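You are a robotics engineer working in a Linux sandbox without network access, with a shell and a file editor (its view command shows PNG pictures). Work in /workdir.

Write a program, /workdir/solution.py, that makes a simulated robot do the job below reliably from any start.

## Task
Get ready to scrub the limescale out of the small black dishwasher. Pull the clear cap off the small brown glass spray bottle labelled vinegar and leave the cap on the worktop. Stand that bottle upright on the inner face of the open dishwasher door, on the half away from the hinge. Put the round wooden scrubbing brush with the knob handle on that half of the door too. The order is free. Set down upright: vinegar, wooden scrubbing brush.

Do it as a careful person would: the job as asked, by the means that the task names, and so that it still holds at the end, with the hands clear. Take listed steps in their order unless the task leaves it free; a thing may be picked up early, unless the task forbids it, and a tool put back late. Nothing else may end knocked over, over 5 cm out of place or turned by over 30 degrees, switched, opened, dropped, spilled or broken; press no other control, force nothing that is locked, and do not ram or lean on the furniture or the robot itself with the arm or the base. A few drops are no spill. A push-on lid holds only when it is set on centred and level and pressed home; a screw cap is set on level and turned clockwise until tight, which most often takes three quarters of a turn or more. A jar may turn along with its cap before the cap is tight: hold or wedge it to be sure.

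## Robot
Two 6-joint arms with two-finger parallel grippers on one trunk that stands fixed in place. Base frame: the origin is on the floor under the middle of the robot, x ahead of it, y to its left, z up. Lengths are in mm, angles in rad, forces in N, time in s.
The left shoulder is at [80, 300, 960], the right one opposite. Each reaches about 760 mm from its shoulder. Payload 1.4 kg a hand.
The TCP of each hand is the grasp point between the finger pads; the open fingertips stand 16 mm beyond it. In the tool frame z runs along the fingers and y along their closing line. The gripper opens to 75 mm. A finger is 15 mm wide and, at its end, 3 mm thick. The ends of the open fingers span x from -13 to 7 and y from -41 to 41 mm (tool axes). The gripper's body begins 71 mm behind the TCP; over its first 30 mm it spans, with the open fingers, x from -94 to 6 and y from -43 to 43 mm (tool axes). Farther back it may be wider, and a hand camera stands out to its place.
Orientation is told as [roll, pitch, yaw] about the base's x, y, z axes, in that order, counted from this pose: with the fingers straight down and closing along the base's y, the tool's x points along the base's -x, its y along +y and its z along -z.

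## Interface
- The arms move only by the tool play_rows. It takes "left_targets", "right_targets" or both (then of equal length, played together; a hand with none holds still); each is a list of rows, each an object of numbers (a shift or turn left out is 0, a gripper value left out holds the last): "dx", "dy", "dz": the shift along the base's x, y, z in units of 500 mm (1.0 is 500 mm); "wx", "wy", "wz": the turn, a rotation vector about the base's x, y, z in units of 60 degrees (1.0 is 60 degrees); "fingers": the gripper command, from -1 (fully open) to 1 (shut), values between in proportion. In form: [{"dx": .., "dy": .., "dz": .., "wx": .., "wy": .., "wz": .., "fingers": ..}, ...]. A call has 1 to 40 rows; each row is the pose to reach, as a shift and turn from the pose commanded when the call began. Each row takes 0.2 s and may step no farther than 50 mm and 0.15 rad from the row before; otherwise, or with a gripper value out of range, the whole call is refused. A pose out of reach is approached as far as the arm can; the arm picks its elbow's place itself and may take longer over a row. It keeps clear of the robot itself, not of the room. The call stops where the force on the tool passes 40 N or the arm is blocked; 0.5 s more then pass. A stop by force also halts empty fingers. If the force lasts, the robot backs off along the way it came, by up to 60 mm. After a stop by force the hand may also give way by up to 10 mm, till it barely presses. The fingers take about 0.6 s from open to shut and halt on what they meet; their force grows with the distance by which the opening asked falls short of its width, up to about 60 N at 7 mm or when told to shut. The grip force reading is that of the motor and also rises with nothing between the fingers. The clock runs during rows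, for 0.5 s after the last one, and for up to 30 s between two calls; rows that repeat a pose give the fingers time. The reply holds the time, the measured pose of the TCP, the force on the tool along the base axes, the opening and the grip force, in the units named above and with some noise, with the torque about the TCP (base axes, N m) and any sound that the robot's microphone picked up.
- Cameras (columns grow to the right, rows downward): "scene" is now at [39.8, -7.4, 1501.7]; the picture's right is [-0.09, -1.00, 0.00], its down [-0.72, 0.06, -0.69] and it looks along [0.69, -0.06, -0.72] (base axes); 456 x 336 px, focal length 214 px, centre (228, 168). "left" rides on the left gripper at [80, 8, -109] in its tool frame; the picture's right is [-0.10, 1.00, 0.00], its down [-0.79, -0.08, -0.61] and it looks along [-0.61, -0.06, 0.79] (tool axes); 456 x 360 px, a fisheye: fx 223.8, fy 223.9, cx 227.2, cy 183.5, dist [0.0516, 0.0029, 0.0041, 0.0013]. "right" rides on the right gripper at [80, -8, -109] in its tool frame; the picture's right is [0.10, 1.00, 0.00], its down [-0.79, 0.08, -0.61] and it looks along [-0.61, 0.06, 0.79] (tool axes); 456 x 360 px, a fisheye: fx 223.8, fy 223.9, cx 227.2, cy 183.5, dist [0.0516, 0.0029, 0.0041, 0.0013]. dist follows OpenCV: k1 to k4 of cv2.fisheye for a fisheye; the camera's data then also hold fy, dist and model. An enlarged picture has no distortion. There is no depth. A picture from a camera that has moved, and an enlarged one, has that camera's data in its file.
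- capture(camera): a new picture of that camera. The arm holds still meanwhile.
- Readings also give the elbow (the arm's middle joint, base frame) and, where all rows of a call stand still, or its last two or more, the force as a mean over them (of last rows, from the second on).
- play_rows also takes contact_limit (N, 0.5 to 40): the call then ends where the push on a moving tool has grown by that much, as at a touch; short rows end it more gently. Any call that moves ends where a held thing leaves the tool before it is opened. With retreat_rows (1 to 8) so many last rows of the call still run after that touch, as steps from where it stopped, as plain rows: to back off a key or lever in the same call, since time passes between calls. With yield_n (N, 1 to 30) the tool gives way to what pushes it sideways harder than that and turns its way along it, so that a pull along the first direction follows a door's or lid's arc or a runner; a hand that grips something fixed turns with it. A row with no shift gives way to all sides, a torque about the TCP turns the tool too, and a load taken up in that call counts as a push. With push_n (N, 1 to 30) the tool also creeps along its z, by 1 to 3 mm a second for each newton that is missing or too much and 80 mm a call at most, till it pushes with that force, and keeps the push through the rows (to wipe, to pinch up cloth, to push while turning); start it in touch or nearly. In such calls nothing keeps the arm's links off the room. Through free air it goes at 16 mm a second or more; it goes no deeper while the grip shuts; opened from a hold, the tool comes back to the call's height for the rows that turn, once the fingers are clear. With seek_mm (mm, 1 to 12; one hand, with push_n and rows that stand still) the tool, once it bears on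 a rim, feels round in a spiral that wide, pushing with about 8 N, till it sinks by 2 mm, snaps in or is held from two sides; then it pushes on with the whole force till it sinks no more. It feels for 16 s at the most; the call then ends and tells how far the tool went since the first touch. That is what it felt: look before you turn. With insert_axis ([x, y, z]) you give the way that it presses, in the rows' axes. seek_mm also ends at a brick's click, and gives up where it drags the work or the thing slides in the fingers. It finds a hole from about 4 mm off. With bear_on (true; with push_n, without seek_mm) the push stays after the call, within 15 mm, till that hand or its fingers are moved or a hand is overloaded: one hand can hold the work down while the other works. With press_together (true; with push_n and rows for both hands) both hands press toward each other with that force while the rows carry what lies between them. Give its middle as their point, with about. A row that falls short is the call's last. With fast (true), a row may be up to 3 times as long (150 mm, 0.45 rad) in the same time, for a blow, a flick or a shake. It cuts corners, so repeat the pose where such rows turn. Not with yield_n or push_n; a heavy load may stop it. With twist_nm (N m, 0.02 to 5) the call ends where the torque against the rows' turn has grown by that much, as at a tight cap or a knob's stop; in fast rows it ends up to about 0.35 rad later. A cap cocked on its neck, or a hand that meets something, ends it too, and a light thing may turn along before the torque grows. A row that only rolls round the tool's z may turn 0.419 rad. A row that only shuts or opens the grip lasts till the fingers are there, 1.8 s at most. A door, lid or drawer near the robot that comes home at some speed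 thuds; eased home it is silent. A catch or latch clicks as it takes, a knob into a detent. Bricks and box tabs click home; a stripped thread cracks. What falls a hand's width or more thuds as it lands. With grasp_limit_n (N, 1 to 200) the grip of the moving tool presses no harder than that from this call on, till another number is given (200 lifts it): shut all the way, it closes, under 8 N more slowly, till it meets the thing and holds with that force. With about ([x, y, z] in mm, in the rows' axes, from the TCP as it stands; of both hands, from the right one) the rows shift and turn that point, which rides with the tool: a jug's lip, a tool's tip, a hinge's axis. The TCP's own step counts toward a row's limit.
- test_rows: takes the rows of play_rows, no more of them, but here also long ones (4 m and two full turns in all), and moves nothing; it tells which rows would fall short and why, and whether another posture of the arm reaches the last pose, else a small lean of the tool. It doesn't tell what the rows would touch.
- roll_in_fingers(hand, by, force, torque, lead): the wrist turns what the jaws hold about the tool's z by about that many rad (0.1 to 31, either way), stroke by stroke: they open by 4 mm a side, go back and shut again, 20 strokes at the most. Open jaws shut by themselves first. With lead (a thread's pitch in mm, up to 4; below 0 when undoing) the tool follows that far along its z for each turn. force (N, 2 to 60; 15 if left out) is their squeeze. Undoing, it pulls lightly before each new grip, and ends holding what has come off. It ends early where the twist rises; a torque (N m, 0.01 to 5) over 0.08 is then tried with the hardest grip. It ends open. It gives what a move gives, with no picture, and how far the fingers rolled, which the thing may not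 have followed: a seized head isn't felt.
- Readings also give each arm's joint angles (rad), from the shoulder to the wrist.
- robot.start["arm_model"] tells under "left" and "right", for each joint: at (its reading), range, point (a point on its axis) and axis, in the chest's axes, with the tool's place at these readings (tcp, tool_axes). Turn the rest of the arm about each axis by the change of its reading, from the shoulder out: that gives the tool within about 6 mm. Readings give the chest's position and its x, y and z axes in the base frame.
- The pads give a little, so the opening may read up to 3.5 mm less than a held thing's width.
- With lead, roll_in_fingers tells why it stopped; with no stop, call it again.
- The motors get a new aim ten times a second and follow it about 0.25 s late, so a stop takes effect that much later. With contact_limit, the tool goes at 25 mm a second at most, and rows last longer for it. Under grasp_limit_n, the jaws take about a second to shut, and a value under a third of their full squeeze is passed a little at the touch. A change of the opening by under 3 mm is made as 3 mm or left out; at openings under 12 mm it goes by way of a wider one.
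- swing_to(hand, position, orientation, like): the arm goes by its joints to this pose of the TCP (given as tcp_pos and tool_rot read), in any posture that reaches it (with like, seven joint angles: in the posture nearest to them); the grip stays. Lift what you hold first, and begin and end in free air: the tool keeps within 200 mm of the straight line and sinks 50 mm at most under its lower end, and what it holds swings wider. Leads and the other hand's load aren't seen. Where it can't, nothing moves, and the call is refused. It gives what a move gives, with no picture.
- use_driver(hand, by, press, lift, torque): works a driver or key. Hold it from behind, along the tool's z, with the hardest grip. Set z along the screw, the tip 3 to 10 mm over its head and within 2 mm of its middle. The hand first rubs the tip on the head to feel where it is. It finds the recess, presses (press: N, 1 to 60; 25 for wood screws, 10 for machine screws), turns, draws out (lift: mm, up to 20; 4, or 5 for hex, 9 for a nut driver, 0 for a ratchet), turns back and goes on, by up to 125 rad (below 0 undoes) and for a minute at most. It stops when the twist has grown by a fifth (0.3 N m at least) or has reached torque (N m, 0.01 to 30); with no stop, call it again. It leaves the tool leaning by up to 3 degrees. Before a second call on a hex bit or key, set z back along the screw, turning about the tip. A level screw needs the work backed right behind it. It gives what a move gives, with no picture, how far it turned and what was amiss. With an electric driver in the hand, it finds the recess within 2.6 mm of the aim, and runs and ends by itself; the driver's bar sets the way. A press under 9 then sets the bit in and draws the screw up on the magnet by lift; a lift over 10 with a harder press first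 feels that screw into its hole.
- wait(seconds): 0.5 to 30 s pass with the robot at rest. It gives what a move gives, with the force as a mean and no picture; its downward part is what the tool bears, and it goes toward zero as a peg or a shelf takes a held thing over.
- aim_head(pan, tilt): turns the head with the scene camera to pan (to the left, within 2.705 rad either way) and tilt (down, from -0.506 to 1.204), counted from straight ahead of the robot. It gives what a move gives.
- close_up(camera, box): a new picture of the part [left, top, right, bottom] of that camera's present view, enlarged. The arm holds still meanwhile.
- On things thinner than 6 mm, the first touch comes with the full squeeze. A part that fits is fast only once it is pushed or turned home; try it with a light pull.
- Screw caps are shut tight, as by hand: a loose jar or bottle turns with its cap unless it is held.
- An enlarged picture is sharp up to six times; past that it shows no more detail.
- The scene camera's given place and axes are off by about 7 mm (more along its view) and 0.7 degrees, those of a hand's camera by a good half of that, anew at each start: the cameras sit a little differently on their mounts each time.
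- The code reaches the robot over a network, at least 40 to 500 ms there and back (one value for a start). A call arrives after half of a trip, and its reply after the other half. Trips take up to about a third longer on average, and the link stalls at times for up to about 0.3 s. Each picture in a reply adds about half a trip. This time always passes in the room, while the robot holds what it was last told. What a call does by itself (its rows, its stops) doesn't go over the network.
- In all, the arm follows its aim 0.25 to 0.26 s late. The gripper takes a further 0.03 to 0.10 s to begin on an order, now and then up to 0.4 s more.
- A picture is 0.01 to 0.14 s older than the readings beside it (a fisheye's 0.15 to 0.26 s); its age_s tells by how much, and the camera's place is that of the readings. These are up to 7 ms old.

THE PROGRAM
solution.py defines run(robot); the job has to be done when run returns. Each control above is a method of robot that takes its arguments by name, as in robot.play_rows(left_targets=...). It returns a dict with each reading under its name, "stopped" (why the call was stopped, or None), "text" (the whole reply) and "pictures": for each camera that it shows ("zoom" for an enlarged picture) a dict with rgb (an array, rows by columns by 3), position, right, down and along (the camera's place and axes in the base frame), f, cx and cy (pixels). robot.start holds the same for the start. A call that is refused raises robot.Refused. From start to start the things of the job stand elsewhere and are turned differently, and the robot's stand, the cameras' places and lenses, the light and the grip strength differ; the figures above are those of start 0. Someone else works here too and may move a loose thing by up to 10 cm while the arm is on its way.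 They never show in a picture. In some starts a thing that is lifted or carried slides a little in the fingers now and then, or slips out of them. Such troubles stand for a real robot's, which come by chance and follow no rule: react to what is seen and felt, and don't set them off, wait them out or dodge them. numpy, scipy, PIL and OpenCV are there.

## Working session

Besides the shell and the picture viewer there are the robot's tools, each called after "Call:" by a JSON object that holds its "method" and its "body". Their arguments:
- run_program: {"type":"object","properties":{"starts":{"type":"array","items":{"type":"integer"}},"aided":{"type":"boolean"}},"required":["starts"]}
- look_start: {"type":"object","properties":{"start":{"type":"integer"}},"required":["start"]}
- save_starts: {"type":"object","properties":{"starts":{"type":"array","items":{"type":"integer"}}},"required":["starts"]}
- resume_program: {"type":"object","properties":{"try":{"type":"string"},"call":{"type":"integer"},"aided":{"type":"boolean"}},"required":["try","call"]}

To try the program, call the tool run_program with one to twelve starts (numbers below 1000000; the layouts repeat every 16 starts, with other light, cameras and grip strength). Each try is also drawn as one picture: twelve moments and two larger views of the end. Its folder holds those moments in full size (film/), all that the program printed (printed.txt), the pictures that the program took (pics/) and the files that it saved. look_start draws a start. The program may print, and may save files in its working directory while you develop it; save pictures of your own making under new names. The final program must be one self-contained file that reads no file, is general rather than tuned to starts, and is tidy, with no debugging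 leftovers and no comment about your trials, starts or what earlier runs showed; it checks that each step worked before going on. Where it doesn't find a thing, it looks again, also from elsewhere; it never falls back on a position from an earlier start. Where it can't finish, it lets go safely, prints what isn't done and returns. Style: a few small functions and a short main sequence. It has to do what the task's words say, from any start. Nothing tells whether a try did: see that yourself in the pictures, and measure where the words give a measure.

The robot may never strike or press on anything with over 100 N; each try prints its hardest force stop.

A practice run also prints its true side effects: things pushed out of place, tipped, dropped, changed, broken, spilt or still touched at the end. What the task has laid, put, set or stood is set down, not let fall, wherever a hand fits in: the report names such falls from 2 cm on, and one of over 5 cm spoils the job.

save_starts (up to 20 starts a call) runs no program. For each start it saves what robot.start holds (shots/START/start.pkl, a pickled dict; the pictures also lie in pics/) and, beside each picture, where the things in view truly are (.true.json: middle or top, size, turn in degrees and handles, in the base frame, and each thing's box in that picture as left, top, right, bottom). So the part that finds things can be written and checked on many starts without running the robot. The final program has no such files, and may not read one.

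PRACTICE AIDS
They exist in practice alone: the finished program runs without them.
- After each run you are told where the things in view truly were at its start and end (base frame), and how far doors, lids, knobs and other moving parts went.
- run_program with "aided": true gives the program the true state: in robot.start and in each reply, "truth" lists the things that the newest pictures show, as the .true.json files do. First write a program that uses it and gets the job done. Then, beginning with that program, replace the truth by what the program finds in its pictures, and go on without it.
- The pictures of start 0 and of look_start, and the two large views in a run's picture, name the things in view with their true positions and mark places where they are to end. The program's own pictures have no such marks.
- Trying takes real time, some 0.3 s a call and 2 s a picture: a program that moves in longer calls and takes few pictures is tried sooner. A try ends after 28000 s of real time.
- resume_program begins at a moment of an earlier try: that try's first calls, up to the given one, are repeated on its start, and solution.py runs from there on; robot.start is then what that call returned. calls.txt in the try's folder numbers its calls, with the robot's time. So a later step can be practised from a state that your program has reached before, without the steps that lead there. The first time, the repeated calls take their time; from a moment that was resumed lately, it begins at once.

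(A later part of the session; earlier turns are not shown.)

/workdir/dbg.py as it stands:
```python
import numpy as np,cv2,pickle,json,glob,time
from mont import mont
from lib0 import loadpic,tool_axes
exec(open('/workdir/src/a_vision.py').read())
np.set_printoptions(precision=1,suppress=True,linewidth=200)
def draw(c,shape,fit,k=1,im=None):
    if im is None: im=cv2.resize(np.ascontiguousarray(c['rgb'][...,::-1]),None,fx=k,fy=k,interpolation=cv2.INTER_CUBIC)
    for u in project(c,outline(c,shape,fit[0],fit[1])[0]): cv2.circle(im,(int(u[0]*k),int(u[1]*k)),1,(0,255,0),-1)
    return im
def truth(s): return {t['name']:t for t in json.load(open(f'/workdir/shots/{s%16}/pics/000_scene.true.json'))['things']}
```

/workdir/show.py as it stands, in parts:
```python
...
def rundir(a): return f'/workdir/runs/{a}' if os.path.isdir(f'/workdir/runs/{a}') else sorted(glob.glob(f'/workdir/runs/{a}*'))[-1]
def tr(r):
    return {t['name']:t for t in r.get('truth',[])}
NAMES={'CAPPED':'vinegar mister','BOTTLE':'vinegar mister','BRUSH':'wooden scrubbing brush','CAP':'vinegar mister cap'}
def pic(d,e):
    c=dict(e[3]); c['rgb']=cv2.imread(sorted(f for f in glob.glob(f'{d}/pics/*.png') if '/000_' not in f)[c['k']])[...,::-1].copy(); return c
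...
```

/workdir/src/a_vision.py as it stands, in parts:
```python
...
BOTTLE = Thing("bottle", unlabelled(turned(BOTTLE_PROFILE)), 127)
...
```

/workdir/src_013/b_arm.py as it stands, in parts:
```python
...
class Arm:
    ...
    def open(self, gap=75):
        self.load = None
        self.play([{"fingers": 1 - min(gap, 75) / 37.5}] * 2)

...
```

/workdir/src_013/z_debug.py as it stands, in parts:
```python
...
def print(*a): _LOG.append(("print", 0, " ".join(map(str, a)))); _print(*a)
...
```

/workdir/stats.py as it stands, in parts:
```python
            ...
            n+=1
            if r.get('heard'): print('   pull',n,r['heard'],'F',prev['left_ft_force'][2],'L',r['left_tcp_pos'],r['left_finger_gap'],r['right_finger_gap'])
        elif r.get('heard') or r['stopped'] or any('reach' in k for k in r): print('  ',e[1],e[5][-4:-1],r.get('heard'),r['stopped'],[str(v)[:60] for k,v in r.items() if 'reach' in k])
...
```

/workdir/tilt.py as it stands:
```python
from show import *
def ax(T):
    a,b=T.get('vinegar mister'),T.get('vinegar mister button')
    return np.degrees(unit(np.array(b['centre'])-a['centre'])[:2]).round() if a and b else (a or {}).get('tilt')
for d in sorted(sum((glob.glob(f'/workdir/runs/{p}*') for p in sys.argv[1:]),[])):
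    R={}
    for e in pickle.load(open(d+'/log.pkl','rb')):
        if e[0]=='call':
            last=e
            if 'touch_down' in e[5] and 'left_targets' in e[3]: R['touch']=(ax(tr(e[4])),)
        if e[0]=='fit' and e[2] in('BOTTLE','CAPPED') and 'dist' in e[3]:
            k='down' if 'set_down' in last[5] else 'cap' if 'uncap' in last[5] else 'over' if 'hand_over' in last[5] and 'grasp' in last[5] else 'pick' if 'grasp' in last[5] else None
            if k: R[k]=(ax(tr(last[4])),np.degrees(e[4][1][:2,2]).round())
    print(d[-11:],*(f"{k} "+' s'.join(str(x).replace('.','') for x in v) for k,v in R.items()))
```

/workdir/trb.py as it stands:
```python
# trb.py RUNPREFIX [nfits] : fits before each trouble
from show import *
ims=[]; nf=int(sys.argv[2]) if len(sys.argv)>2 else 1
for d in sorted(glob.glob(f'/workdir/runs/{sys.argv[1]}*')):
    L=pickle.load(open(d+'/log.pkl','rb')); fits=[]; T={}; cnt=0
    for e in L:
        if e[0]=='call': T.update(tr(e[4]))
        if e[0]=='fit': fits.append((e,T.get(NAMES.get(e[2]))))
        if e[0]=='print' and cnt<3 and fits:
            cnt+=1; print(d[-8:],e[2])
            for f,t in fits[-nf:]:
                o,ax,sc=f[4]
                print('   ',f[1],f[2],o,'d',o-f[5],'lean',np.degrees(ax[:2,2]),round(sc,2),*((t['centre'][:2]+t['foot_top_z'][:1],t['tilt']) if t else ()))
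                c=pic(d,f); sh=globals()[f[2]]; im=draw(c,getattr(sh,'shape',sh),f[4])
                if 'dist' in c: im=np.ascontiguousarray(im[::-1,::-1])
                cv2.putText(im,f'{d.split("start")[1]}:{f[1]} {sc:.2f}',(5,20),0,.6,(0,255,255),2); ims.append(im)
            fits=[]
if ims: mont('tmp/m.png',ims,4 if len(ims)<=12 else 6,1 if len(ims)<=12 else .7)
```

Call:
{"method": "run_program", "body": {"starts": [32,33,34,35,36,37,39,41,42,45,46,47], "aided": true}}

```text
start 32: the program ran to its end; ended at 413 s after 274 calls; force stops 0; side effects: pot brush tipped; pot brush on the floor; picture: runs/016_start32/film.png
truly, at the start (base frame, mm): vinegar mister middle [757.0, -175.0, 915.0], turned -176.0 degrees; open dishwasher door top [555.0, 201.0, 1008.0], turned 0.0 degrees; wooden scrubbing brush middle [600.0, -200.0, 907.0], turned 0.0 degrees; dishwasher door middle [631.0, 200.0, 987.0], turned to 89.0 degrees (shut 0.0, open 89.0)
truly, at the end (base frame, mm): vinegar mister middle [539.0, 257.0, 1064.0], turned -9.0 degrees; open dishwasher door top [555.0, 201.0, 1008.0], turned 0.0 degrees; wooden scrubbing brush middle [463.0, -262.0, 20.0], turned 108.0 degrees; vinegar mister button middle [540.0, 257.0, 1129.0], slid to -0.0 (shut 0.0, open 4.0); potted plant middle [374.0, 859.0, 1185.0], turned 0.0 degrees; vinegar mister cap middle [605.0, -202.0, 874.0], turned 165.0 degrees
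truly, parts that move: dishwasher door turns from 0 (shut) to 89 (open) degrees: 89 at the start, 89 to 89 on the way, 89 at the end; vinegar mister button slides from 0 (shut) to 4 (open) mm: -0 at the start, -0 to -0 on the way, -0 at the end; start key slides from 0 (shut) to 2 (open) mm: -0 at the start, -0 to -0 on the way, -0 at the end; power key slides from 0 (shut) to 2 (open) mm: -0 at the start, -0 to -0 on the way, -0 at the end; top kitchen unit drawer slides from 0 (shut) to 655 (open) mm: 0 at the start, 0 to 0 on the way, 0 at the end; second kitchen unit drawer slides from 0 (shut) to 655 (open) mm: 0 at the start, 0 to 0 on the way, 0 at the end; sign slider slides from 0 (shut) to 58 (open) mm: 0 at the start, 0 to 0 on the way, 0 at the end; water tank slides from 0 (shut) to 200 (open) mm: 0 at the start, 0 to 0 on the way, 0 at the end
Trouble: the brush slipped out of the right hand
Trouble: nothing that is still wanted is seen standing on the worktop
Trouble: nothing that is still wanted is seen standing on the worktop
Trouble: nothing that is still wanted is seen standing on the worktop
Trouble: nothing that is still wanted is seen standing on the worktop
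Trouble: nothing that is still wanted is seen standing on the worktop
Trouble: nothing that is still wanted is seen standing on the worktop
Not done: the scrubbing brush upright on the outer half of the door

start 33: the program ran to its end; ended at 271 s after 172 calls; force stops 0; side effects: none; picture: runs/016_start33/film.png
truly, at the start (base frame, mm): vinegar mister middle [651.0, -243.0, 915.0], turned 86.0 degrees; open dishwasher door top [555.0, 251.0, 1008.0], turned 0.0 degrees; wooden scrubbing brush middle [600.0, -150.0, 907.0], turned 0.0 degrees; vinegar mister cap middle [651.0, -243.0, 978.0], turned 86.0 degrees; vinegar mister button middle [651.0, -243.0, 981.0], slid to -0.0 (shut 0.0, open 4.0); dishwasher door middle [631.0, 250.0, 987.0], turned to 89.0 degrees (shut 0.0, open 89.0)
truly, at the end (base frame, mm): vinegar mister middle [544.0, 295.0, 1064.0], turned -107.0 degrees; open dishwasher door top [555.0, 251.0, 1008.0], turned 0.0 degrees; wooden scrubbing brush middle [555.0, 179.0, 1055.0], turned 34.0 degrees; vinegar mister button middle [545.0, 295.0, 1129.0], slid to -0.0 (shut 0.0, open 4.0); dishwasher door middle [631.0, 251.0, 987.0], turned to 89.0 degrees (shut 0.0, open 89.0); potted plant middle [374.0, 909.0, 1185.0], turned 0.0 degrees; vinegar mister cap middle [603.0, -153.0, 874.0], turned 78.0 degrees
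truly, parts that move: vinegar mister button slides from 0 (shut) to 4 (open) mm: -0 at the start, -0 to -0 on the way, -0 at the end; dishwasher door turns from 0 (shut) to 89 (open) degrees: 89 at the start, 89 to 89 on the way, 89 at the end; top kitchen unit drawer slides from 0 (shut) to 655 (open) mm: 0 at the start, 0 to 0 on the way, 0 at the end; start key slides from 0 (shut) to 2 (open) mm: -0 at the start, -0 to -0 on the way, -0 at the end; power key slides from 0 (shut) to 2 (open) mm: -0 at the start, -0 to -0 on the way, -0 at the end; second kitchen unit drawer slides from 0 (shut) to 655 (open) mm: 0 at the start, 0 to 0 on the way, 0 at the end; sign slider slides from 0 (shut) to 58 (open) mm: 0 at the start, 0 to 0 on the way, 0 at the end; tub light button slides from 0 (shut) to 2 (open) mm: -0 at the start, -0 to -0 on the way, -0 at the end

start 34: the program ran to its end; ended at 291 s after 240 calls; force stops 0; side effects: none; picture: runs/016_start34/film.png
truly, at the start (base frame, mm): vinegar mister middle [681.0, -214.0, 915.0], turned -37.0 degrees; open dishwasher door top [555.0, 201.0, 1008.0], turned 0.0 degrees; wooden scrubbing brush middle [600.0, -200.0, 907.0], turned 0.0 degrees; vinegar mister cap middle [681.0, -214.0, 978.0], turned -37.0 degrees; dishwasher door middle [631.0, 200.0, 987.0], turned to 89.0 degrees (shut 0.0, open 89.0)
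truly, at the end (base frame, mm): vinegar mister middle [548.0, 262.0, 1063.0], turned 128.0 degrees; open dishwasher door top [555.0, 201.0, 1008.0], turned 0.0 degrees; wooden scrubbing brush middle [542.0, 156.0, 1055.0], turned 30.0 degrees; vinegar mister button middle [549.0, 262.0, 1129.0], slid to -0.0 (shut 0.0, open 4.0); potted plant middle [374.0, 859.0, 1185.0], turned 0.0 degrees; vinegar mister cap middle [615.0, -200.0, 874.0], turned -33.0 degrees
truly, parts that move: dishwasher door turns from 0 (shut) to 89 (open) degrees: 89 at the start, 89 to 89 on the way, 89 at the end; vinegar mister button slides from 0 (shut) to 4 (open) mm: -0 at the start, -0 to -0 on the way, -0 at the end; top kitchen unit drawer slides from 0 (shut) to 655 (open) mm: 0 at the start, 0 to 0 on the way, 0 at the end; start key slides from 0 (shut) to 2 (open) mm: -0 at the start, -0 to -0 on the way, -0 at the end; power key slides from 0 (shut) to 2 (open) mm: -0 at the start, -0 to -0 on the way, -0 at the end; second kitchen unit drawer slides from 0 (shut) to 655 (open) mm: 0 at the start, 0 to 0 on the way, 0 at the end; sign slider slides from 0 (shut) to 58 (open) mm: 0 at the start, 0 to 0 on the way, 0 at the end; tub light button slides from 0 (shut) to 2 (open) mm: -0 at the start, -0 to -0 on the way, -0 at the end
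Trouble: the left hand does not come to rest at the capped bottle
Trouble: the left hand does not come to rest at the capped bottle

start 35: the program ran to its end; ended at 338 s after 195 calls; force stops 0; side effects: none; picture: runs/016_start35/film.png
truly, at the start (base frame, mm): vinegar mister middle [657.0, -323.0, 915.0], turned 118.0 degrees; open dishwasher door top [605.0, 151.0, 1008.0], turned 0.0 degrees; wooden scrubbing brush middle [650.0, -250.0, 907.0], turned 0.0 degrees; vinegar mister cap middle [657.0, -323.0, 978.0], turned 118.0 degrees; vinegar mister button middle [657.0, -323.0, 981.0], slid to -0.0 (shut 0.0, open 4.0); dishwasher door middle [681.0, 150.0, 987.0], turned to 89.0 degrees (shut 0.0, open 89.0)
truly, at the end (base frame, mm): vinegar mister middle [584.0, 208.0, 1064.0], turned -69.0 degrees; open dishwasher door top [605.0, 151.0, 1008.0], turned 0.0 degrees; wooden scrubbing brush middle [604.0, 93.0, 1055.0], turned 42.0 degrees; potted plant middle [424.0, 809.0, 1185.0], turned 0.0 degrees; vinegar mister button middle [585.0, 208.0, 1130.0], slid to -0.0 (shut 0.0, open 4.0); vinegar mister cap middle [653.0, -252.0, 874.0], turned 104.0 degrees
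truly, parts that move: vinegar mister button slides from 0 (shut) to 4 (open) mm: -0 at the start, -0 to -0 on the way, -0 at the end; dishwasher door turns from 0 (shut) to 89 (open) degrees: 89 at the start, 89 to 89 on the way, 89 at the end; start key slides from 0 (shut) to 2 (open) mm: -0 at the start, -0 to -0 on the way, -0 at the end; power key slides from 0 (shut) to 2 (open) mm: -0 at the start, -0 to -0 on the way, -0 at the end; top kitchen unit drawer slides from 0 (shut) to 655 (open) mm: 0 at the start, 0 to 0 on the way, 0 at the end; second kitchen unit drawer slides from 0 (shut) to 655 (open) mm: 0 at the start, 0 to 0 on the way, 0 at the end; sign slider slides from 0 (shut) to 58 (open) mm: 0 at the start, 0 to 0 on the way, 0 at the end; tub light button slides from 0 (shut) to 2 (open) mm: -0 at the start, -0 to -0 on the way, -0 at the end
Trouble: the capped bottle slipped out of the right hand

start 36: the program ran to its end; ended at 240 s after 188 calls; force stops 0; side effects: none; picture: runs/016_start36/film.png
truly, at the start (base frame, mm): vinegar mister middle [742.0, -309.0, 915.0], turned -51.0 degrees; open dishwasher door top [555.0, 201.0, 1008.0], turned 0.0 degrees; wooden scrubbing brush middle [600.0, -200.0, 907.0], turned 0.0 degrees; dishwasher door middle [631.0, 200.0, 987.0], turned to 89.0 degrees (shut 0.0, open 89.0); vinegar mister cap middle [742.0, -309.0, 978.0], turned -51.0 degrees; vinegar mister button middle [742.0, -309.0, 981.0], slid to -0.0 (shut 0.0, open 4.0)
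truly, at the end (base frame, mm): vinegar mister middle [539.0, 258.0, 1064.0], turned 129.0 degrees; open dishwasher door top [555.0, 201.0, 1008.0], turned 0.0 degrees; wooden scrubbing brush middle [540.0, 142.0, 1055.0], turned 33.0 degrees; vinegar mister button middle [541.0, 258.0, 1129.0], slid to -0.0 (shut 0.0, open 4.0); potted plant middle [374.0, 859.0, 1185.0], turned 0.0 degrees
truly, parts that move: dishwasher door turns from 0 (shut) to 89 (open) degrees: 89 at the start, 89 to 89 on the way, 89 at the end; vinegar mister button slides from 0 (shut) to 4 (open) mm: -0 at the start, -0 to -0 on the way, -0 at the end; start key slides from 0 (shut) to 2 (open) mm: -0 at the start, -0 to -0 on the way, -0 at the end; power key slides from 0 (shut) to 2 (open) mm: -0 at the start, -0 to -0 on the way, -0 at the end; top kitchen unit drawer slides from 0 (shut) to 655 (open) mm: 0 at the start, 0 to 0 on the way, 0 at the end; second kitchen unit drawer slides from 0 (shut) to 655 (open) mm: 0 at the start, 0 to 0 on the way, 0 at the end; sign slider slides from 0 (shut) to 58 (open) mm: 0 at the start, 0 to 0 on the way, 0 at the end; tub light button slides from 0 (shut) to 2 (open) mm: -0 at the start, -0 to -0 on the way, -0 at the end

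start 37: the program ran to its end; ended at 233 s after 183 calls; force stops 0; side effects: none; picture: runs/016_start37/film.png
truly, at the start (base frame, mm): vinegar mister middle [654.0, -128.0, 915.0], turned -27.0 degrees; open dishwasher door top [555.0, 201.0, 1008.0], turned 0.0 degrees; wooden scrubbing brush middle [600.0, -200.0, 907.0], turned 0.0 degrees; vinegar mister cap middle [654.0, -128.0, 978.0], turned -27.0 degrees; vinegar mister button middle [654.0, -128.0, 981.0], slid to -0.0 (shut 0.0, open 4.0); dishwasher door middle [631.0, 200.0, 987.0], turned to 89.0 degrees (shut 0.0, open 89.0)
truly, at the end (base frame, mm): vinegar mister middle [541.0, 259.0, 1064.0], turned 133.0 degrees; open dishwasher door top [555.0, 201.0, 1008.0], turned 0.0 degrees; wooden scrubbing brush middle [544.0, 130.0, 1055.0], turned 31.0 degrees; vinegar mister button middle [542.0, 259.0, 1129.0], slid to -0.0 (shut 0.0, open 4.0); potted plant middle [374.0, 859.0, 1185.0], turned 0.0 degrees; vinegar mister cap middle [609.0, -201.0, 874.0], turned -31.0 degrees
truly, parts that move: vinegar mister button slides from 0 (shut) to 4 (open) mm: -0 at the start, -0 to -0 on the way, -0 at the end; dishwasher door turns from 0 (shut) to 89 (open) degrees: 89 at the start, 89 to 89 on the way, 89 at the end; start key slides from 0 (shut) to 2 (open) mm: -0 at the start, -0 to -0 on the way, -0 at the end; power key slides from 0 (shut) to 2 (open) mm: -0 at the start, -0 to -0 on the way, -0 at the end; top kitchen unit drawer slides from 0 (shut) to 655 (open) mm: 0 at the start, 0 to 0 on the way, 0 at the end; second kitchen unit drawer slides from 0 (shut) to 655 (open) mm: 0 at the start, 0 to 0 on the way, 0 at the end; sign slider slides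 from 0 (shut) to 58 (open) mm: 0 at the start, 0 to 0 on the way, 0 at the end; tub light button slides from 0 (shut) to 2 (open) mm: -0 at the start, -0 to -0 on the way, -0 at the end

start 39: the program ran to its end; ended at 300 s after 190 calls; force stops 0; side effects: none; picture: runs/016_start39/film.png
truly, at the start (base frame, mm): vinegar mister middle [626.0, -129.0, 915.0], turned 115.0 degrees; open dishwasher door top [505.0, 201.0, 1008.0], turned 0.0 degrees; wooden scrubbing brush middle [550.0, -200.0, 907.0], turned 0.0 degrees; vinegar mister cap middle [626.0, -129.0, 978.0], turned 115.0 degrees; vinegar mister button middle [626.0, -129.0, 981.0], slid to -0.0 (shut 0.0, open 4.0); dishwasher door middle [581.0, 200.0, 987.0], turned to 89.0 degrees (shut 0.0, open 89.0); herbs jar clip middle [762.0, 416.0, 787.0], turned to -0.0 degrees (shut 0.0, open 80.0); turmeric jar clip middle [766.0, 493.0, 787.0], turned to -0.0 degrees (shut 0.0, open 80.0); chilli jar clip middle [769.0, 303.0, 787.0], turned to -0.0 degrees (shut 0.0, open 80.0); top kitchen unit drawer middle [773.0, -375.0, 733.0], slid to 0.0 (shut 0.0, open 655.0); herbs jar lid middle [800.0, 429.0, 809.0], turned to -0.0 degrees (shut 0.0, open 150.0); chilli jar lid middle [800.0, 329.0, 809.0], turned to -0.0 degrees (shut 0.0, open 150.0); herbs jar middle [796.0, 428.0, 766.0], turned -70.0 degrees; turmeric jar lid middle [801.0, 513.0, 809.0], turned to -0.0 degrees (shut 0.0, open 150.0); chilli jar middle [796.0, 327.0, 766.0], turned -50.0 degrees; pepper jar clip middle [768.0, 209.0, 787.0], turned to -0.0 degrees (shut 0.0, open 80.0)
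truly, at the end (base frame, mm): vinegar mister middle [508.0, 264.0, 1063.0], turned -75.0 degrees; open dishwasher door top [505.0, 201.0, 1008.0], turned 0.0 degrees; wooden scrubbing brush middle [488.0, 147.0, 1055.0], turned 35.0 degrees; vinegar mister button middle [509.0, 264.0, 1129.0], slid to -0.0 (shut 0.0, open 4.0); potted plant middle [324.0, 859.0, 1185.0], turned 0.0 degrees; vinegar mister cap middle [565.0, -201.0, 874.0], turned 110.0 degrees; dishwasher door middle [581.0, 201.0, 987.0], turned to 89.0 degrees (shut 0.0, open 89.0)
truly, parts that move: vinegar mister button slides from 0 (shut) to 4 (open) mm: -0 at the start, -0 to -0 on the way, -0 at the end; dishwasher door turns from 0 (shut) to 89 (open) degrees: 89 at the start, 89 to 89 on the way, 89 at the end; herbs jar clip turns from 0 (shut) to 80 (open) degrees: -0 at the start, -0 to -0 on the way, -0 at the end; turmeric jar clip turns from 0 (shut) to 80 (open) degrees: -0 at the start, -0 to -0 on the way, -0 at the end; chilli jar clip turns from 0 (shut) to 80 (open) degrees: -0 at the start, -0 to -0 on the way, -0 at the end; top kitchen unit drawer slides from 0 (shut) to 655 (open) mm: 0 at the start, 0 to 0 on the way, 0 at the end; herbs jar lid turns from 0 (shut) to 150 (open) degrees: -0 at the start, -0 to -0 on the way, -0 at the end; chilli jar lid turns from 0 (shut) to 150 (open) degrees: -0 at the start, -0 to -0 on the way, -0 at the end

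start 41: the program ran to its end; ended at 251 s after 192 calls; force stops 0; side effects: none; picture: runs/016_start41/film.png
truly, at the start (base frame, mm): vinegar mister middle [630.0, -84.0, 915.0], turned -161.0 degrees; open dishwasher door top [555.0, 251.0, 1008.0], turned 0.0 degrees; wooden scrubbing brush middle [600.0, -150.0, 907.0], turned 0.0 degrees; vinegar mister cap middle [630.0, -84.0, 978.0], turned -161.0 degrees; vinegar mister button middle [630.0, -84.0, 981.0], slid to -0.0 (shut 0.0, open 4.0); dishwasher door middle [631.0, 250.0, 987.0], turned to 89.0 degrees (shut 0.0, open 89.0)
truly, at the end (base frame, mm): vinegar mister middle [543.0, 319.0, 1064.0], turned -8.0 degrees; open dishwasher door top [555.0, 251.0, 1008.0], turned 0.0 degrees; wooden scrubbing brush middle [555.0, 198.0, 1055.0], turned 33.0 degrees; vinegar mister button middle [544.0, 319.0, 1129.0], slid to -0.0 (shut 0.0, open 4.0); potted plant middle [374.0, 909.0, 1185.0], turned 0.0 degrees; dishwasher door middle [631.0, 251.0, 987.0], turned to 89.0 degrees (shut 0.0, open 89.0)
truly, parts that move: vinegar mister button slides from 0 (shut) to 4 (open) mm: -0 at the start, -0 to -0 on the way, -0 at the end; dishwasher door turns from 0 (shut) to 89 (open) degrees: 89 at the start, 89 to 89 on the way, 89 at the end; top kitchen unit drawer slides from 0 (shut) to 655 (open) mm: 0 at the start, 0 to 0 on the way, 0 at the end; start key slides from 0 (shut) to 2 (open) mm: -0 at the start, -0 to -0 on the way, -0 at the end; power key slides from 0 (shut) to 2 (open) mm: -0 at the start, -0 to -0 on the way, -0 at the end; second kitchen unit drawer slides from 0 (shut) to 655 (open) mm: 0 at the start, 0 to 0 on the way, 0 at the end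; sign slider slides from 0 (shut) to 58 (open) mm: 0 at the start, 0 to 0 on the way, 0 at the end; tub light button slides from 0 (shut) to 2 (open) mm: -0 at the start, -0 to -0 on the way, -0 at the end

start 42: the program ran to its end; ended at 301 s after 197 calls; force stops 0; side effects: none; picture: runs/016_start42/film.png
truly, at the start (base frame, mm): vinegar mister middle [756.0, -61.0, 915.0], turned -134.0 degrees; open dishwasher door top [455.0, 301.0, 1008.0], turned 0.0 degrees; wooden scrubbing brush middle [500.0, -100.0, 907.0], turned 0.0 degrees; dishwasher door middle [531.0, 300.0, 987.0], turned to 89.0 degrees (shut 0.0, open 89.0); top kitchen unit drawer middle [723.0, -275.0, 733.0], slid to 0.0 (shut 0.0, open 655.0); spray arm middle [745.0, -420.0, 868.0], turned 84.0 degrees; second kitchen unit drawer middle [723.0, -275.0, 600.0], slid to 0.0 (shut 0.0, open 655.0); nail brush middle [815.0, -430.0, 877.0], turned 88.0 degrees; vinegar mister cap middle [756.0, -61.0, 978.0], turned -134.0 degrees; vinegar mister button middle [756.0, -61.0, 981.0], slid to -0.0 (shut 0.0, open 4.0)
truly, at the end (base frame, mm): vinegar mister middle [425.0, 360.0, 1064.0], turned 32.0 degrees; open dishwasher door top [455.0, 301.0, 1008.0], turned 0.0 degrees; wooden scrubbing brush middle [436.0, 239.0, 1055.0], turned 36.0 degrees; vinegar mister button middle [426.0, 360.0, 1130.0], slid to -0.0 (shut 0.0, open 4.0); dishwasher door middle [531.0, 301.0, 987.0], turned to 89.0 degrees (shut 0.0, open 89.0); spray arm middle [745.0, -420.0, 868.0], turned 84.0 degrees; sponge middle [730.0, -620.0, 876.0]
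truly, parts that move: dishwasher door turns from 0 (shut) to 89 (open) degrees: 89 at the start, 89 to 89 on the way, 89 at the end; top kitchen unit drawer slides from 0 (shut) to 655 (open) mm: 0 at the start, 0 to 0 on the way, 0 at the end; second kitchen unit drawer slides from 0 (shut) to 655 (open) mm: 0 at the start, 0 to 0 on the way, 0 at the end; vinegar mister button slides from 0 (shut) to 4 (open) mm: -0 at the start, -0 to -0 on the way, -0 at the end; start key slides from 0 (shut) to 2 (open) mm: -0 at the start, -0 to -0 on the way, -0 at the end; power key slides from 0 (shut) to 2 (open) mm: -0 at the start, -0 to -0 on the way, -0 at the end; sign slider slides from 0 (shut) to 58 (open) mm: 0 at the start, 0 to 0 on the way, 0 at the end; tub light button slides from 0 (shut) to 2 (open) mm: -0 at the start, -0 to -0 on the way, -0 at the end

start 45: the program ran to its end; ended at 240 s after 183 calls; force stops 0; side effects: none; picture: runs/016_start45/film.png
truly, at the start (base frame, mm): vinegar mister middle [567.0, -274.0, 915.0], turned 101.0 degrees; open dishwasher door top [505.0, 201.0, 1008.0], turned 0.0 degrees; wooden scrubbing brush middle [550.0, -200.0, 907.0], turned 0.0 degrees; dishwasher door middle [581.0, 200.0, 987.0], turned to 89.0 degrees (shut 0.0, open 89.0); top kitchen unit drawer middle [773.0, -375.0, 733.0], slid to 0.0 (shut 0.0, open 655.0)
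truly, at the end (base frame, mm): vinegar mister middle [496.0, 265.0, 1063.0], turned -75.0 degrees; open dishwasher door top [505.0, 201.0, 1008.0], turned 0.0 degrees; wooden scrubbing brush middle [497.0, 139.0, 1055.0], turned 49.0 degrees; vinegar mister button middle [497.0, 265.0, 1129.0], slid to -0.0 (shut 0.0, open 4.0); potted plant middle [324.0, 859.0, 1185.0], turned 0.0 degrees; vinegar mister cap middle [563.0, -196.0, 874.0], turned 116.0 degrees; dishwasher door middle [581.0, 201.0, 987.0], turned to 89.0 degrees (shut 0.0, open 89.0)
truly, parts that move: dishwasher door turns from 0 (shut) to 89 (open) degrees: 89 at the start, 89 to 89 on the way, 89 at the end; top kitchen unit drawer slides from 0 (shut) to 655 (open) mm: 0 at the start, 0 to 0 on the way, 0 at the end; vinegar mister button slides from 0 (shut) to 4 (open) mm: -0 at the start, -0 to -0 on the way, -0 at the end; start key slides from 0 (shut) to 2 (open) mm: -0 at the start, -0 to -0 on the way, -0 at the end; power key slides from 0 (shut) to 2 (open) mm: -0 at the start, -0 to -0 on the way, -0 at the end; second kitchen unit drawer slides from 0 (shut) to 655 (open) mm: 0 at the start, 0 to 0 on the way, 0 at the end; sign slider slides from 0 (shut) to 58 (open) mm: 0 at the start, 0 to 0 on the way, 0 at the end; tub light button slides from 0 (shut) to 2 (open) mm: -0 at the start, -0 to -0 on the way, -0 at the end

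start 46: the program ran to its end; ended at 246 s after 196 calls; force stops 0; side effects: none; picture: runs/016_start46/film.png
truly, at the start (base frame, mm): vinegar mister middle [669.0, -316.0, 915.0], turned 23.0 degrees; open dishwasher door top [555.0, 151.0, 1008.0], turned 0.0 degrees; wooden scrubbing brush middle [600.0, -250.0, 907.0], turned 0.0 degrees; vinegar mister cap middle [669.0, -316.0, 978.0], turned 23.0 degrees; dishwasher door middle [631.0, 150.0, 987.0], turned to 89.0 degrees (shut 0.0, open 89.0)
truly, at the end (base frame, mm): vinegar mister middle [538.0, 202.0, 1064.0], turned -155.0 degrees; open dishwasher door top [555.0, 151.0, 1008.0], turned 0.0 degrees; wooden scrubbing brush middle [546.0, 92.0, 1055.0], turned 34.0 degrees; potted plant middle [374.0, 809.0, 1185.0], turned 0.0 degrees; vinegar mister button middle [539.0, 202.0, 1130.0], slid to -0.0 (shut 0.0, open 4.0); vinegar mister cap middle [608.0, -254.0, 874.0], turned 26.0 degrees
truly, parts that move: dishwasher door turns from 0 (shut) to 89 (open) degrees: 89 at the start, 89 to 89 on the way, 89 at the end; vinegar mister button slides from 0 (shut) to 4 (open) mm: -0 at the start, -0 to -0 on the way, -0 at the end; start key slides from 0 (shut) to 2 (open) mm: -0 at the start, -0 to -0 on the way, -0 at the end; power key slides from 0 (shut) to 2 (open) mm: -0 at the start, -0 to -0 on the way, -0 at the end; top kitchen unit drawer slides from 0 (shut) to 655 (open) mm: 0 at the start, 0 to 0 on the way, 0 at the end; second kitchen unit drawer slides from 0 (shut) to 655 (open) mm: 0 at the start, 0 to 0 on the way, 0 at the end; sign slider slides from 0 (shut) to 58 (open) mm: 0 at the start, 0 to 0 on the way, 0 at the end; tub light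 button slides from 0 (shut) to 2 (open) mm: -0 at the start, -0 to -0 on the way, -0 at the end

start 47: the program ran to its end; ended at 285 s after 181 calls; force stops 0; side effects: none; picture: runs/016_start47/film.png
truly, at the start (base frame, mm): vinegar mister middle [620.0, -229.0, 915.0], turned -12.0 degrees; open dishwasher door top [555.0, 251.0, 1008.0], turned 0.0 degrees; wooden scrubbing brush middle [600.0, -150.0, 907.0], turned 0.0 degrees; vinegar mister cap middle [620.0, -229.0, 978.0], turned -12.0 degrees; vinegar mister button middle [620.0, -229.0, 981.0], slid to -0.0 (shut 0.0, open 4.0); dishwasher door middle [631.0, 250.0, 987.0], turned to 89.0 degrees (shut 0.0, open 89.0)
truly, at the end (base frame, mm): vinegar mister middle [548.0, 309.0, 1063.0], turned 161.0 degrees; open dishwasher door top [555.0, 251.0, 1008.0], turned 0.0 degrees; wooden scrubbing brush middle [561.0, 183.0, 1055.0], turned 32.0 degrees; vinegar mister button middle [549.0, 309.0, 1129.0], slid to -0.0 (shut 0.0, open 4.0); dishwasher door middle [631.0, 251.0, 987.0], turned to 89.0 degrees (shut 0.0, open 89.0); potted plant middle [374.0, 909.0, 1185.0], turned 0.0 degrees
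truly, parts that move: vinegar mister button slides from 0 (shut) to 4 (open) mm: -0 at the start, -0 to -0 on the way, -0 at the end; dishwasher door turns from 0 (shut) to 89 (open) degrees: 89 at the start, 89 to 89 on the way, 89 at the end; start key slides from 0 (shut) to 2 (open) mm: -0 at the start, -0 to -0 on the way, -0 at the end; power key slides from 0 (shut) to 2 (open) mm: -0 at the start, -0 to -0 on the way, -0 at the end; top kitchen unit drawer slides from 0 (shut) to 655 (open) mm: 0 at the start, 0 to 0 on the way, 0 at the end; second kitchen unit drawer slides from 0 (shut) to 655 (open) mm: 0 at the start, 0 to 0 on the way, 0 at the end; sign slider slides from 0 (shut) to 58 (open) mm: 0 at the start, 0 to 0 on the way, 0 at the end; tub light button slides from 0 (shut) to 2 (open) mm: -0 at the start, -0 to -0 on the way, -0 at the end
```

```bash
cd /workdir && cat > slip.py <<'E'
from show import *
for a in sys.argv[1:]:
    d=rundir(a); L=pickle.load(open(d+'/log.pkl','rb'))
    for k in [i for i,e in enumerate(L) if e[0]=='print' and ('slipped' in e[2] or 'left the' in e[2])][:2]:
        print(a,L[k][2]); nm=NAMES['BRUSH' if 'brush' in L[k][2] else 'BOTTLE']
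        for i in range(k-5,k+9):
            e=L[i]
            if e[0]=='call':
                r=e[4]; t=tr(r).get(nm); rows=e[3].get('right_targets',[{}])
                print(' ',e[1],e[2][:7],len(rows),[round(rows[-1].get(x,0)*500) for x in('dx','dy','dz')],'t',r['t'],r.get('right_tcp_pos'),r.get('right_finger_gap'),r.get('right_grasp_force'),r['stopped'] or '',r.get('heard') or '',(t['centre'],t['tilt']) if t else '')
E
python3 slip.py 016_start32 016_start35 009_start10 | cut -c1-220
```

```text
016_start32 Trouble: the brush slipped out of the right hand
  34 play_ro 6 [-5, -1, 70] t 52.5 [592.5, -203.4, 975.0] 29.2 35.3   ([593.0, -201.0, 960.0], 2)
  35 play_ro 13 [0, 0, 172] t 55.9 [593.3, -203.4, 1159.5] 29.2 35.0   ([592.0, -202.0, 1146.0], 1)Traceback (most recent call last):
  File "/workdir/slip.py", line 10, in <module>
    print(' ',e[1],e[2][:7],len(rows),[round(rows[-1].get(x,0)*500) for x in('dx','dy','dz')],'t',r['t'],r.get('right_tcp_pos'),r.get('right_finger_gap'),r.get('right_grasp_force'),r['stopped'] or '',r.get('heard') or '',(t['centre'],t['tilt']) if t else '')
                                                                                                  ~^^^^^
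KeyError: 't'
```

```bash
cd /workdir && sed -i "s/r\['t'\]/r.get('t')/" slip.py && python3 slip.py 016_start32 016_start35 009_start10 | grep -v "captur\|close_u\|aim_hea" | cut -c1-260
```

```text
016_start32 Trouble: the brush slipped out of the right hand
  34 play_ro 6 [-5, -1, 70] t 52.5 [592.5, -203.4, 975.0] 29.2 35.3   ([593.0, -201.0, 960.0], 2)
  35 play_ro 13 [0, 0, 172] t 55.9 [593.3, -203.4, 1159.5] 29.2 35.0   ([592.0, -202.0, 1146.0], 1)
  37 play_ro 24 [-56, 334, -16] t 58.7 [580.1, -126.3, 1156.6] 0.7 0.1 stopped in row 6 (right hand): the held thing left the tool; the commanded pose is now the measured one thud, thud ([293.0, -180.0, 195.0], 73)
  38 play_ro 15 [-180, -354, -27] t 62.5 [401.6, -482.1, 1134.8] 0.0 29.5  thud ([176.0, -283.0, 20.0], 98)
016_start35 Trouble: the capped bottle slipped out of the right hand
  69 play_ro 2 [0, 2, -1] t 120.9 [649.8, -325.7, 974.5] 49.1 0.1   ([657.0, -323.0, 915.0], 0)
  71 play_ro 3 [0, 0, 0] t 123.7 [649.7, -324.9, 974.1] 21.6 53.1   ([657.0, -324.0, 916.0], 1)
  72 play_ro 6 [-5, 0, 70] t 126.0 [642.3, -324.9, 1025.3] 0.0 35.9 stopped in row 6 (right hand): the held thing left the tool; the commanded pose is now the measured one  ([646.0, -325.0, 915.0], 0)
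  73 play_ro 6 [0, 0, 75] t 128.2 [644.1, -325.3, 1089.8] 0.0 36.1   ([646.0, -325.0, 915.0], 0)
  74 play_ro 11 [-244, -155, 40] t 131.3 [401.9, -481.8, 1142.5] 0.0 36.2   ([646.0, -325.0, 915.0], 0)
009_start10 the brush slipped out of the right hand
  27 play_ro 2 [-1, -1, -3] t 35.0 [495.6, -100.3, 945.3] 56.1 0.1   ([500.0, -100.0, 907.0], 0)
  29 play_ro 3 [0, 0, 0] t 38.0 [495.1, -100.4, 943.5] 30.0 33.3   ([500.0, -100.0, 907.0], 1)
  30 play_ro 6 [-5, -2, 70] t 40.5 [492.3, -102.4, 1002.3] 0.0 29.0 stopped in row 5 (right hand): the held thing left the tool; the commanded pose is now the measured one thud ([495.0, 165.0, 31.0], 94)
  31 play_ro 2 [0, 0, 0] t 41.8 [492.4, -102.6, 1002.4] 20.1 0.1   ([218.0, 439.0, 20.0], 98)
  32 play_ro 8 [0, 0, 98] t 44.0 [493.2, -101.9, 1092.5] 20.1 0.0   ([495.0, 343.0, 20.0], 98)
  33 play_ro 15 [-93, -378, 38] t 47.7 [398.9, -479.4, 1137.4] 20.1 0.1   ([220.0, 376.0, 20.0], 98)
009_start10 TROUBLE the bottle slipped out of the left hand
  69 play_ro 1 [0, 0, 0] t 102.2 [274.3, -44.4, 1138.6] 21.4 54.1   ([269.0, -48.0, 1091.0], 6)
  70 play_ro 2 [0, 0, 0] t 108.1 [274.4, -44.5, 1138.9] 39.9 0.0  thud ([297.0, -46.0, 21.0], 91)
  71 play_ro 6 [1, -70, 25] t 110.0 [280.1, -82.0, 1171.9] 38.9 0.0   ([297.0, -46.0, 21.0], 91)
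  72 play_ro 1 [0, 0, 0] t 111.9 [275.8, -109.4, 1165.9] 51.5 0.0 stopped in row 3 (left hand): the held thing left the tool; the commanded pose is now the measured one  ([297.0, -46.0, 21.0], 91)Traceback (most recent call last):
  File "/workdir/slip.py", line 7, in <module>
    e=L[i]
      ~^^^
IndexError: list index out of range
```

```bash
cd /workdir && python3 trb.py 016_start34 4 | cut -c1-130; python3 -c "
import cv2; m=cv2.imread('tmp/m.png'); cv2.imwrite('tmp/m.png',cv2.resize(m,None,fx=.8,fy=.8,interpolation=cv2.INTER_AREA))"; python3 stats.py 016 | grep -v "joint 4" | sed -E 's/^( +[rl] [0-9.]+) .*\|/\1/; s/ L \[.*\]//' | tr -s ' \n' ' ' | sed 's/016_/\n/g' | cut -c1-200
```

```text
_start34 Trouble: the left hand does not come to rest at the capped bottle
    94 CAPPED [ 291.4  -44.1 1040.4] d [ 2.9 -0.1  4.5] lean [-1.5  4.1] 0.45 [276.0, -26.0, 1040.0] 3
    99 CAPPED [ 288.5  -43.1 1037.5] d [-2.9  1.  -2.9] lean [-3.4  2.3] 0.41 [276.0, -26.0, 1040.0] 3
    101 CAPPED [ 293.5  -25.5 1032.4] d [ 5.  17.6 -5.1] lean [-5.1 -2.4] 0.45 [276.0, -26.0, 1040.0] 3
    104 CAPPED [ 289.3  -46.1 1037.1] d [ -4.3 -20.6   4.7] lean [3.1 2.5] 0.43 [276.0, -26.0, 1040.0] 3
_start34 Trouble: the left hand does not come to rest at the capped bottle
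    119 CAPPED [ 290.5  -44.7 1043.9] d [  3.2 -13.8  15.1] lean [-2.3  0.5] 0.49 [275.0, -25.0, 1039.0] 2
    121 CAPPED [ 286.4  -25.7 1029.5] d [ -4.1  19.  -14.3] lean [ 2.3 -0.6] 0.48 [275.0, -25.0, 1039.0] 2
    125 CAPPED [ 292.1  -36.1 1041.2] d [  5.7 -10.4  11.7] lean [-4.3 -2.6] 0.5 [275.0, -25.0, 1039.0] 2
    131 CAPPED [ 286.9  -24.1 1036.1] d [-5.2 12.  -5. ] lean [ 1.8 -5.1] 0.49 [275.0, -25.0, 1038.0] 2

start32 37 ['settle', 'move', 'shift'] thud, thud stopped in row 6 (right hand): the held thing left the tool; the commanded pose is now the measured one [] 38 ['park', 'move', 'shift'] thud None [] p
start33 r 29.2 (1007.0, 9) pull 4 pop F 3.6 42.7 19.4 r 19.4 (860.0, 2) l 42.7 (1007.0, 8) 
start34 r 29.2 (1008.0, 5) pull 5 pop F 4.4 43.2 20.7 r 20.7 (860.0, 5) l 43.2 (1007.0, 9) 
start35 r 29.1 (1008.0, 9) 72 ['advance', 'pick_nearest', 'shift'] None stopped in row 6 (right hand): the held thing left the tool; the commanded pose is now the measured one [] pull 4 pop F 4.2 43.4
start36 r 29.3 (1010.0, 1) pull 6 pop F 7.6 43.5 20.9 r 20.7 (859.0, 7) l 43.5 (1008.0, 3) 
start37 r 29.3 (1008.0, 1) pull 6 pop F 6.5 43.2 20.9 r 20.9 (859.0, 7) l 43.2 (1008.0, 4) 
start39 r 29.0 (1008.0, 1) pull 6 pop F 7.0 43.2 20.2 r 20.2 (860.0, 3) l 42.9 (1006.0, 11) 
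start41 r 29.4 (1015.0, 12) pull 7 pop F 9.8 43.2 20.6 r 20.1 (860.0, 4) l 43.2 (1008.0, 3) 
start42 r 29.3 (1008.0, 3) 76 ['rise', 'move', 'shift'] None None ['row 10 (row 10: the arm is stretched; short by 8.0 mm and 0.'] pull 6 pop F 8.7 41.0 19.4 r 19.0 (860.0, 3) l 41.0 (1007.0, 9) 
start45 r 29.4 (1008.0, 1) pull 5 pop F 6.3 43.2 20.5 r 19.8 (860.0, 3) l 43.2 (1007.0, 6) 
start46 r 29.2 (1010.0, 1) pull 6 pop F 7.3 43.2 19.4 r 19.4 (860.0, 6) l 43.2 (1008.0, 3) 
start47 r 29.3 (1008.0, 10) pull 4 pop F 3.8 43.5 19.7 r 19.4 (861.0, 3) l 43.5 (1005.0, 16) 
```

View /workdir/tmp/m.png

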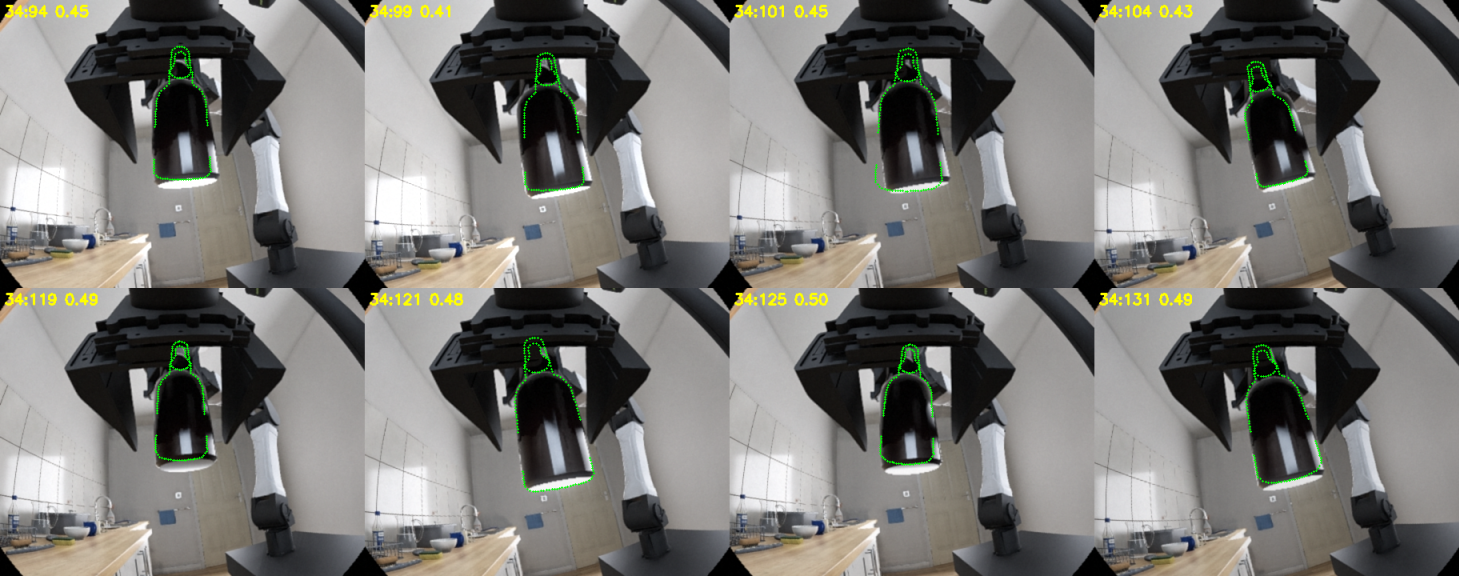

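```bash
cd /workdir && python3 tilt.py 016 | sed -E 's/pick .* over/over/' && cat > mkset2.py <<'E'
# left-camera looks at the bottle, with the truth
from show import *
out=[]
for d in sorted(sum((glob.glob(f'/workdir/runs/{p}*') for p in sys.argv[1:]),[])):
    for e in pickle.load(open(d+'/log.pkl','rb')):
        if e[0]=='call':
            last=e
            if 'left_tcp_pos' in e[4]: rd=e[4]
        if e[0]=='fit' and last[3].get('camera')=='left' and e[2] in('BOTTLE','CAPPED'):
            out.append(dict(run=d.split('/')[-1],call=e[1],key='down' if 'set_down' in last[5] else 'over',pic=pic(d,e),prior=e[5],fit=e[4],T=tr(last[4]),tcp=np.array(rd['left_tcp_pos']),rot=rd['left_tool_rot']))
pickle.dump(out,open('tmp/set2.pkl','wb')); print(len(out))
ims=[]
for key in('over','down'):
    for r in list({r['run']:r for r in out if r['key']==key}.values())[-16:]:
        im=draw(r['pic'],BOTTLE.shape,r['fit']) if key=='down' else r['pic']['rgb'][...,::-1]
        im=np.ascontiguousarray(im[::-1,::-1][50:270,135:315]); cv2.putText(im,r['run'][9:],(2,16),0,.5,(0,255,255),1); ims.append(im)
cv2.imwrite('tmp/m.png',np.vstack([np.hstack(ims[i:i+8]) for i in range(0,32,8)]))
E
python3 mkset2.py 013 014 015 016
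```

```text
016_start32 over [0 0] s[-2  0] cap [ 2 -2] s[ 4 -4] down [ 2 -1] s[ 0 -2] touch [-1  0]
016_start33 over [3 0] s[2 5] cap [3 1] s[ 4 -4] down [ 3 -2] s[ 1 -5] touch [-6  4]
016_start34 over [-2  0] s[ 2 -3] cap [-1 -1] s[ 2 -1] down [0 2] s[9 2] touch [-9  3]
016_start35 over [ 2 -2] s[2 0] cap [ 2 -1] s[-0 -5] down [ 5 -4] s[-3 -0] touch [ 7 -2]
016_start36 over [-2 -1] s[-5  4] cap [-1 -2] s[-1 -2] down [ 0 -4] s[-11  -6] touch [-1 -3]
016_start37 over [ 3 -2] s[ 1 -4] cap [ 3 -3] s[ 1 -8] down [2 3] s[6 1] touch [-2  3]
016_start39 over [-3  3] s[-9  2] cap [-2  2] s[2 3] down [  1 -10] s[ 1 -9] touch [-7 -8]
016_start41 over [-1 -1] s[ 1 -1] cap [ 0 -2] s[ 1 -1] down [7 0] s[6 5] touch [ 0 -3]
016_start42 over [2 1] s[-8  1] cap [1 1] s[-2 -3] down [-3 -7] s[-7 -9] touch [-6 -8]
016_start45 over [-4  1] s[-7  4] cap [-5  2] s[-3  3] down [-1 -8] s[-8 -8] touch [ 1 -6]
016_start46 over [-1  2] s[-1  5] cap [-1  1] s[ 2 -3] down [-5  0] s[-11  -2] touch [-3  3]
016_start47 over [-1  3] s[-3  7] cap [1 2] s[3 0] down [-5 -2] s[-0  3] touch [-16  -6]
231
```

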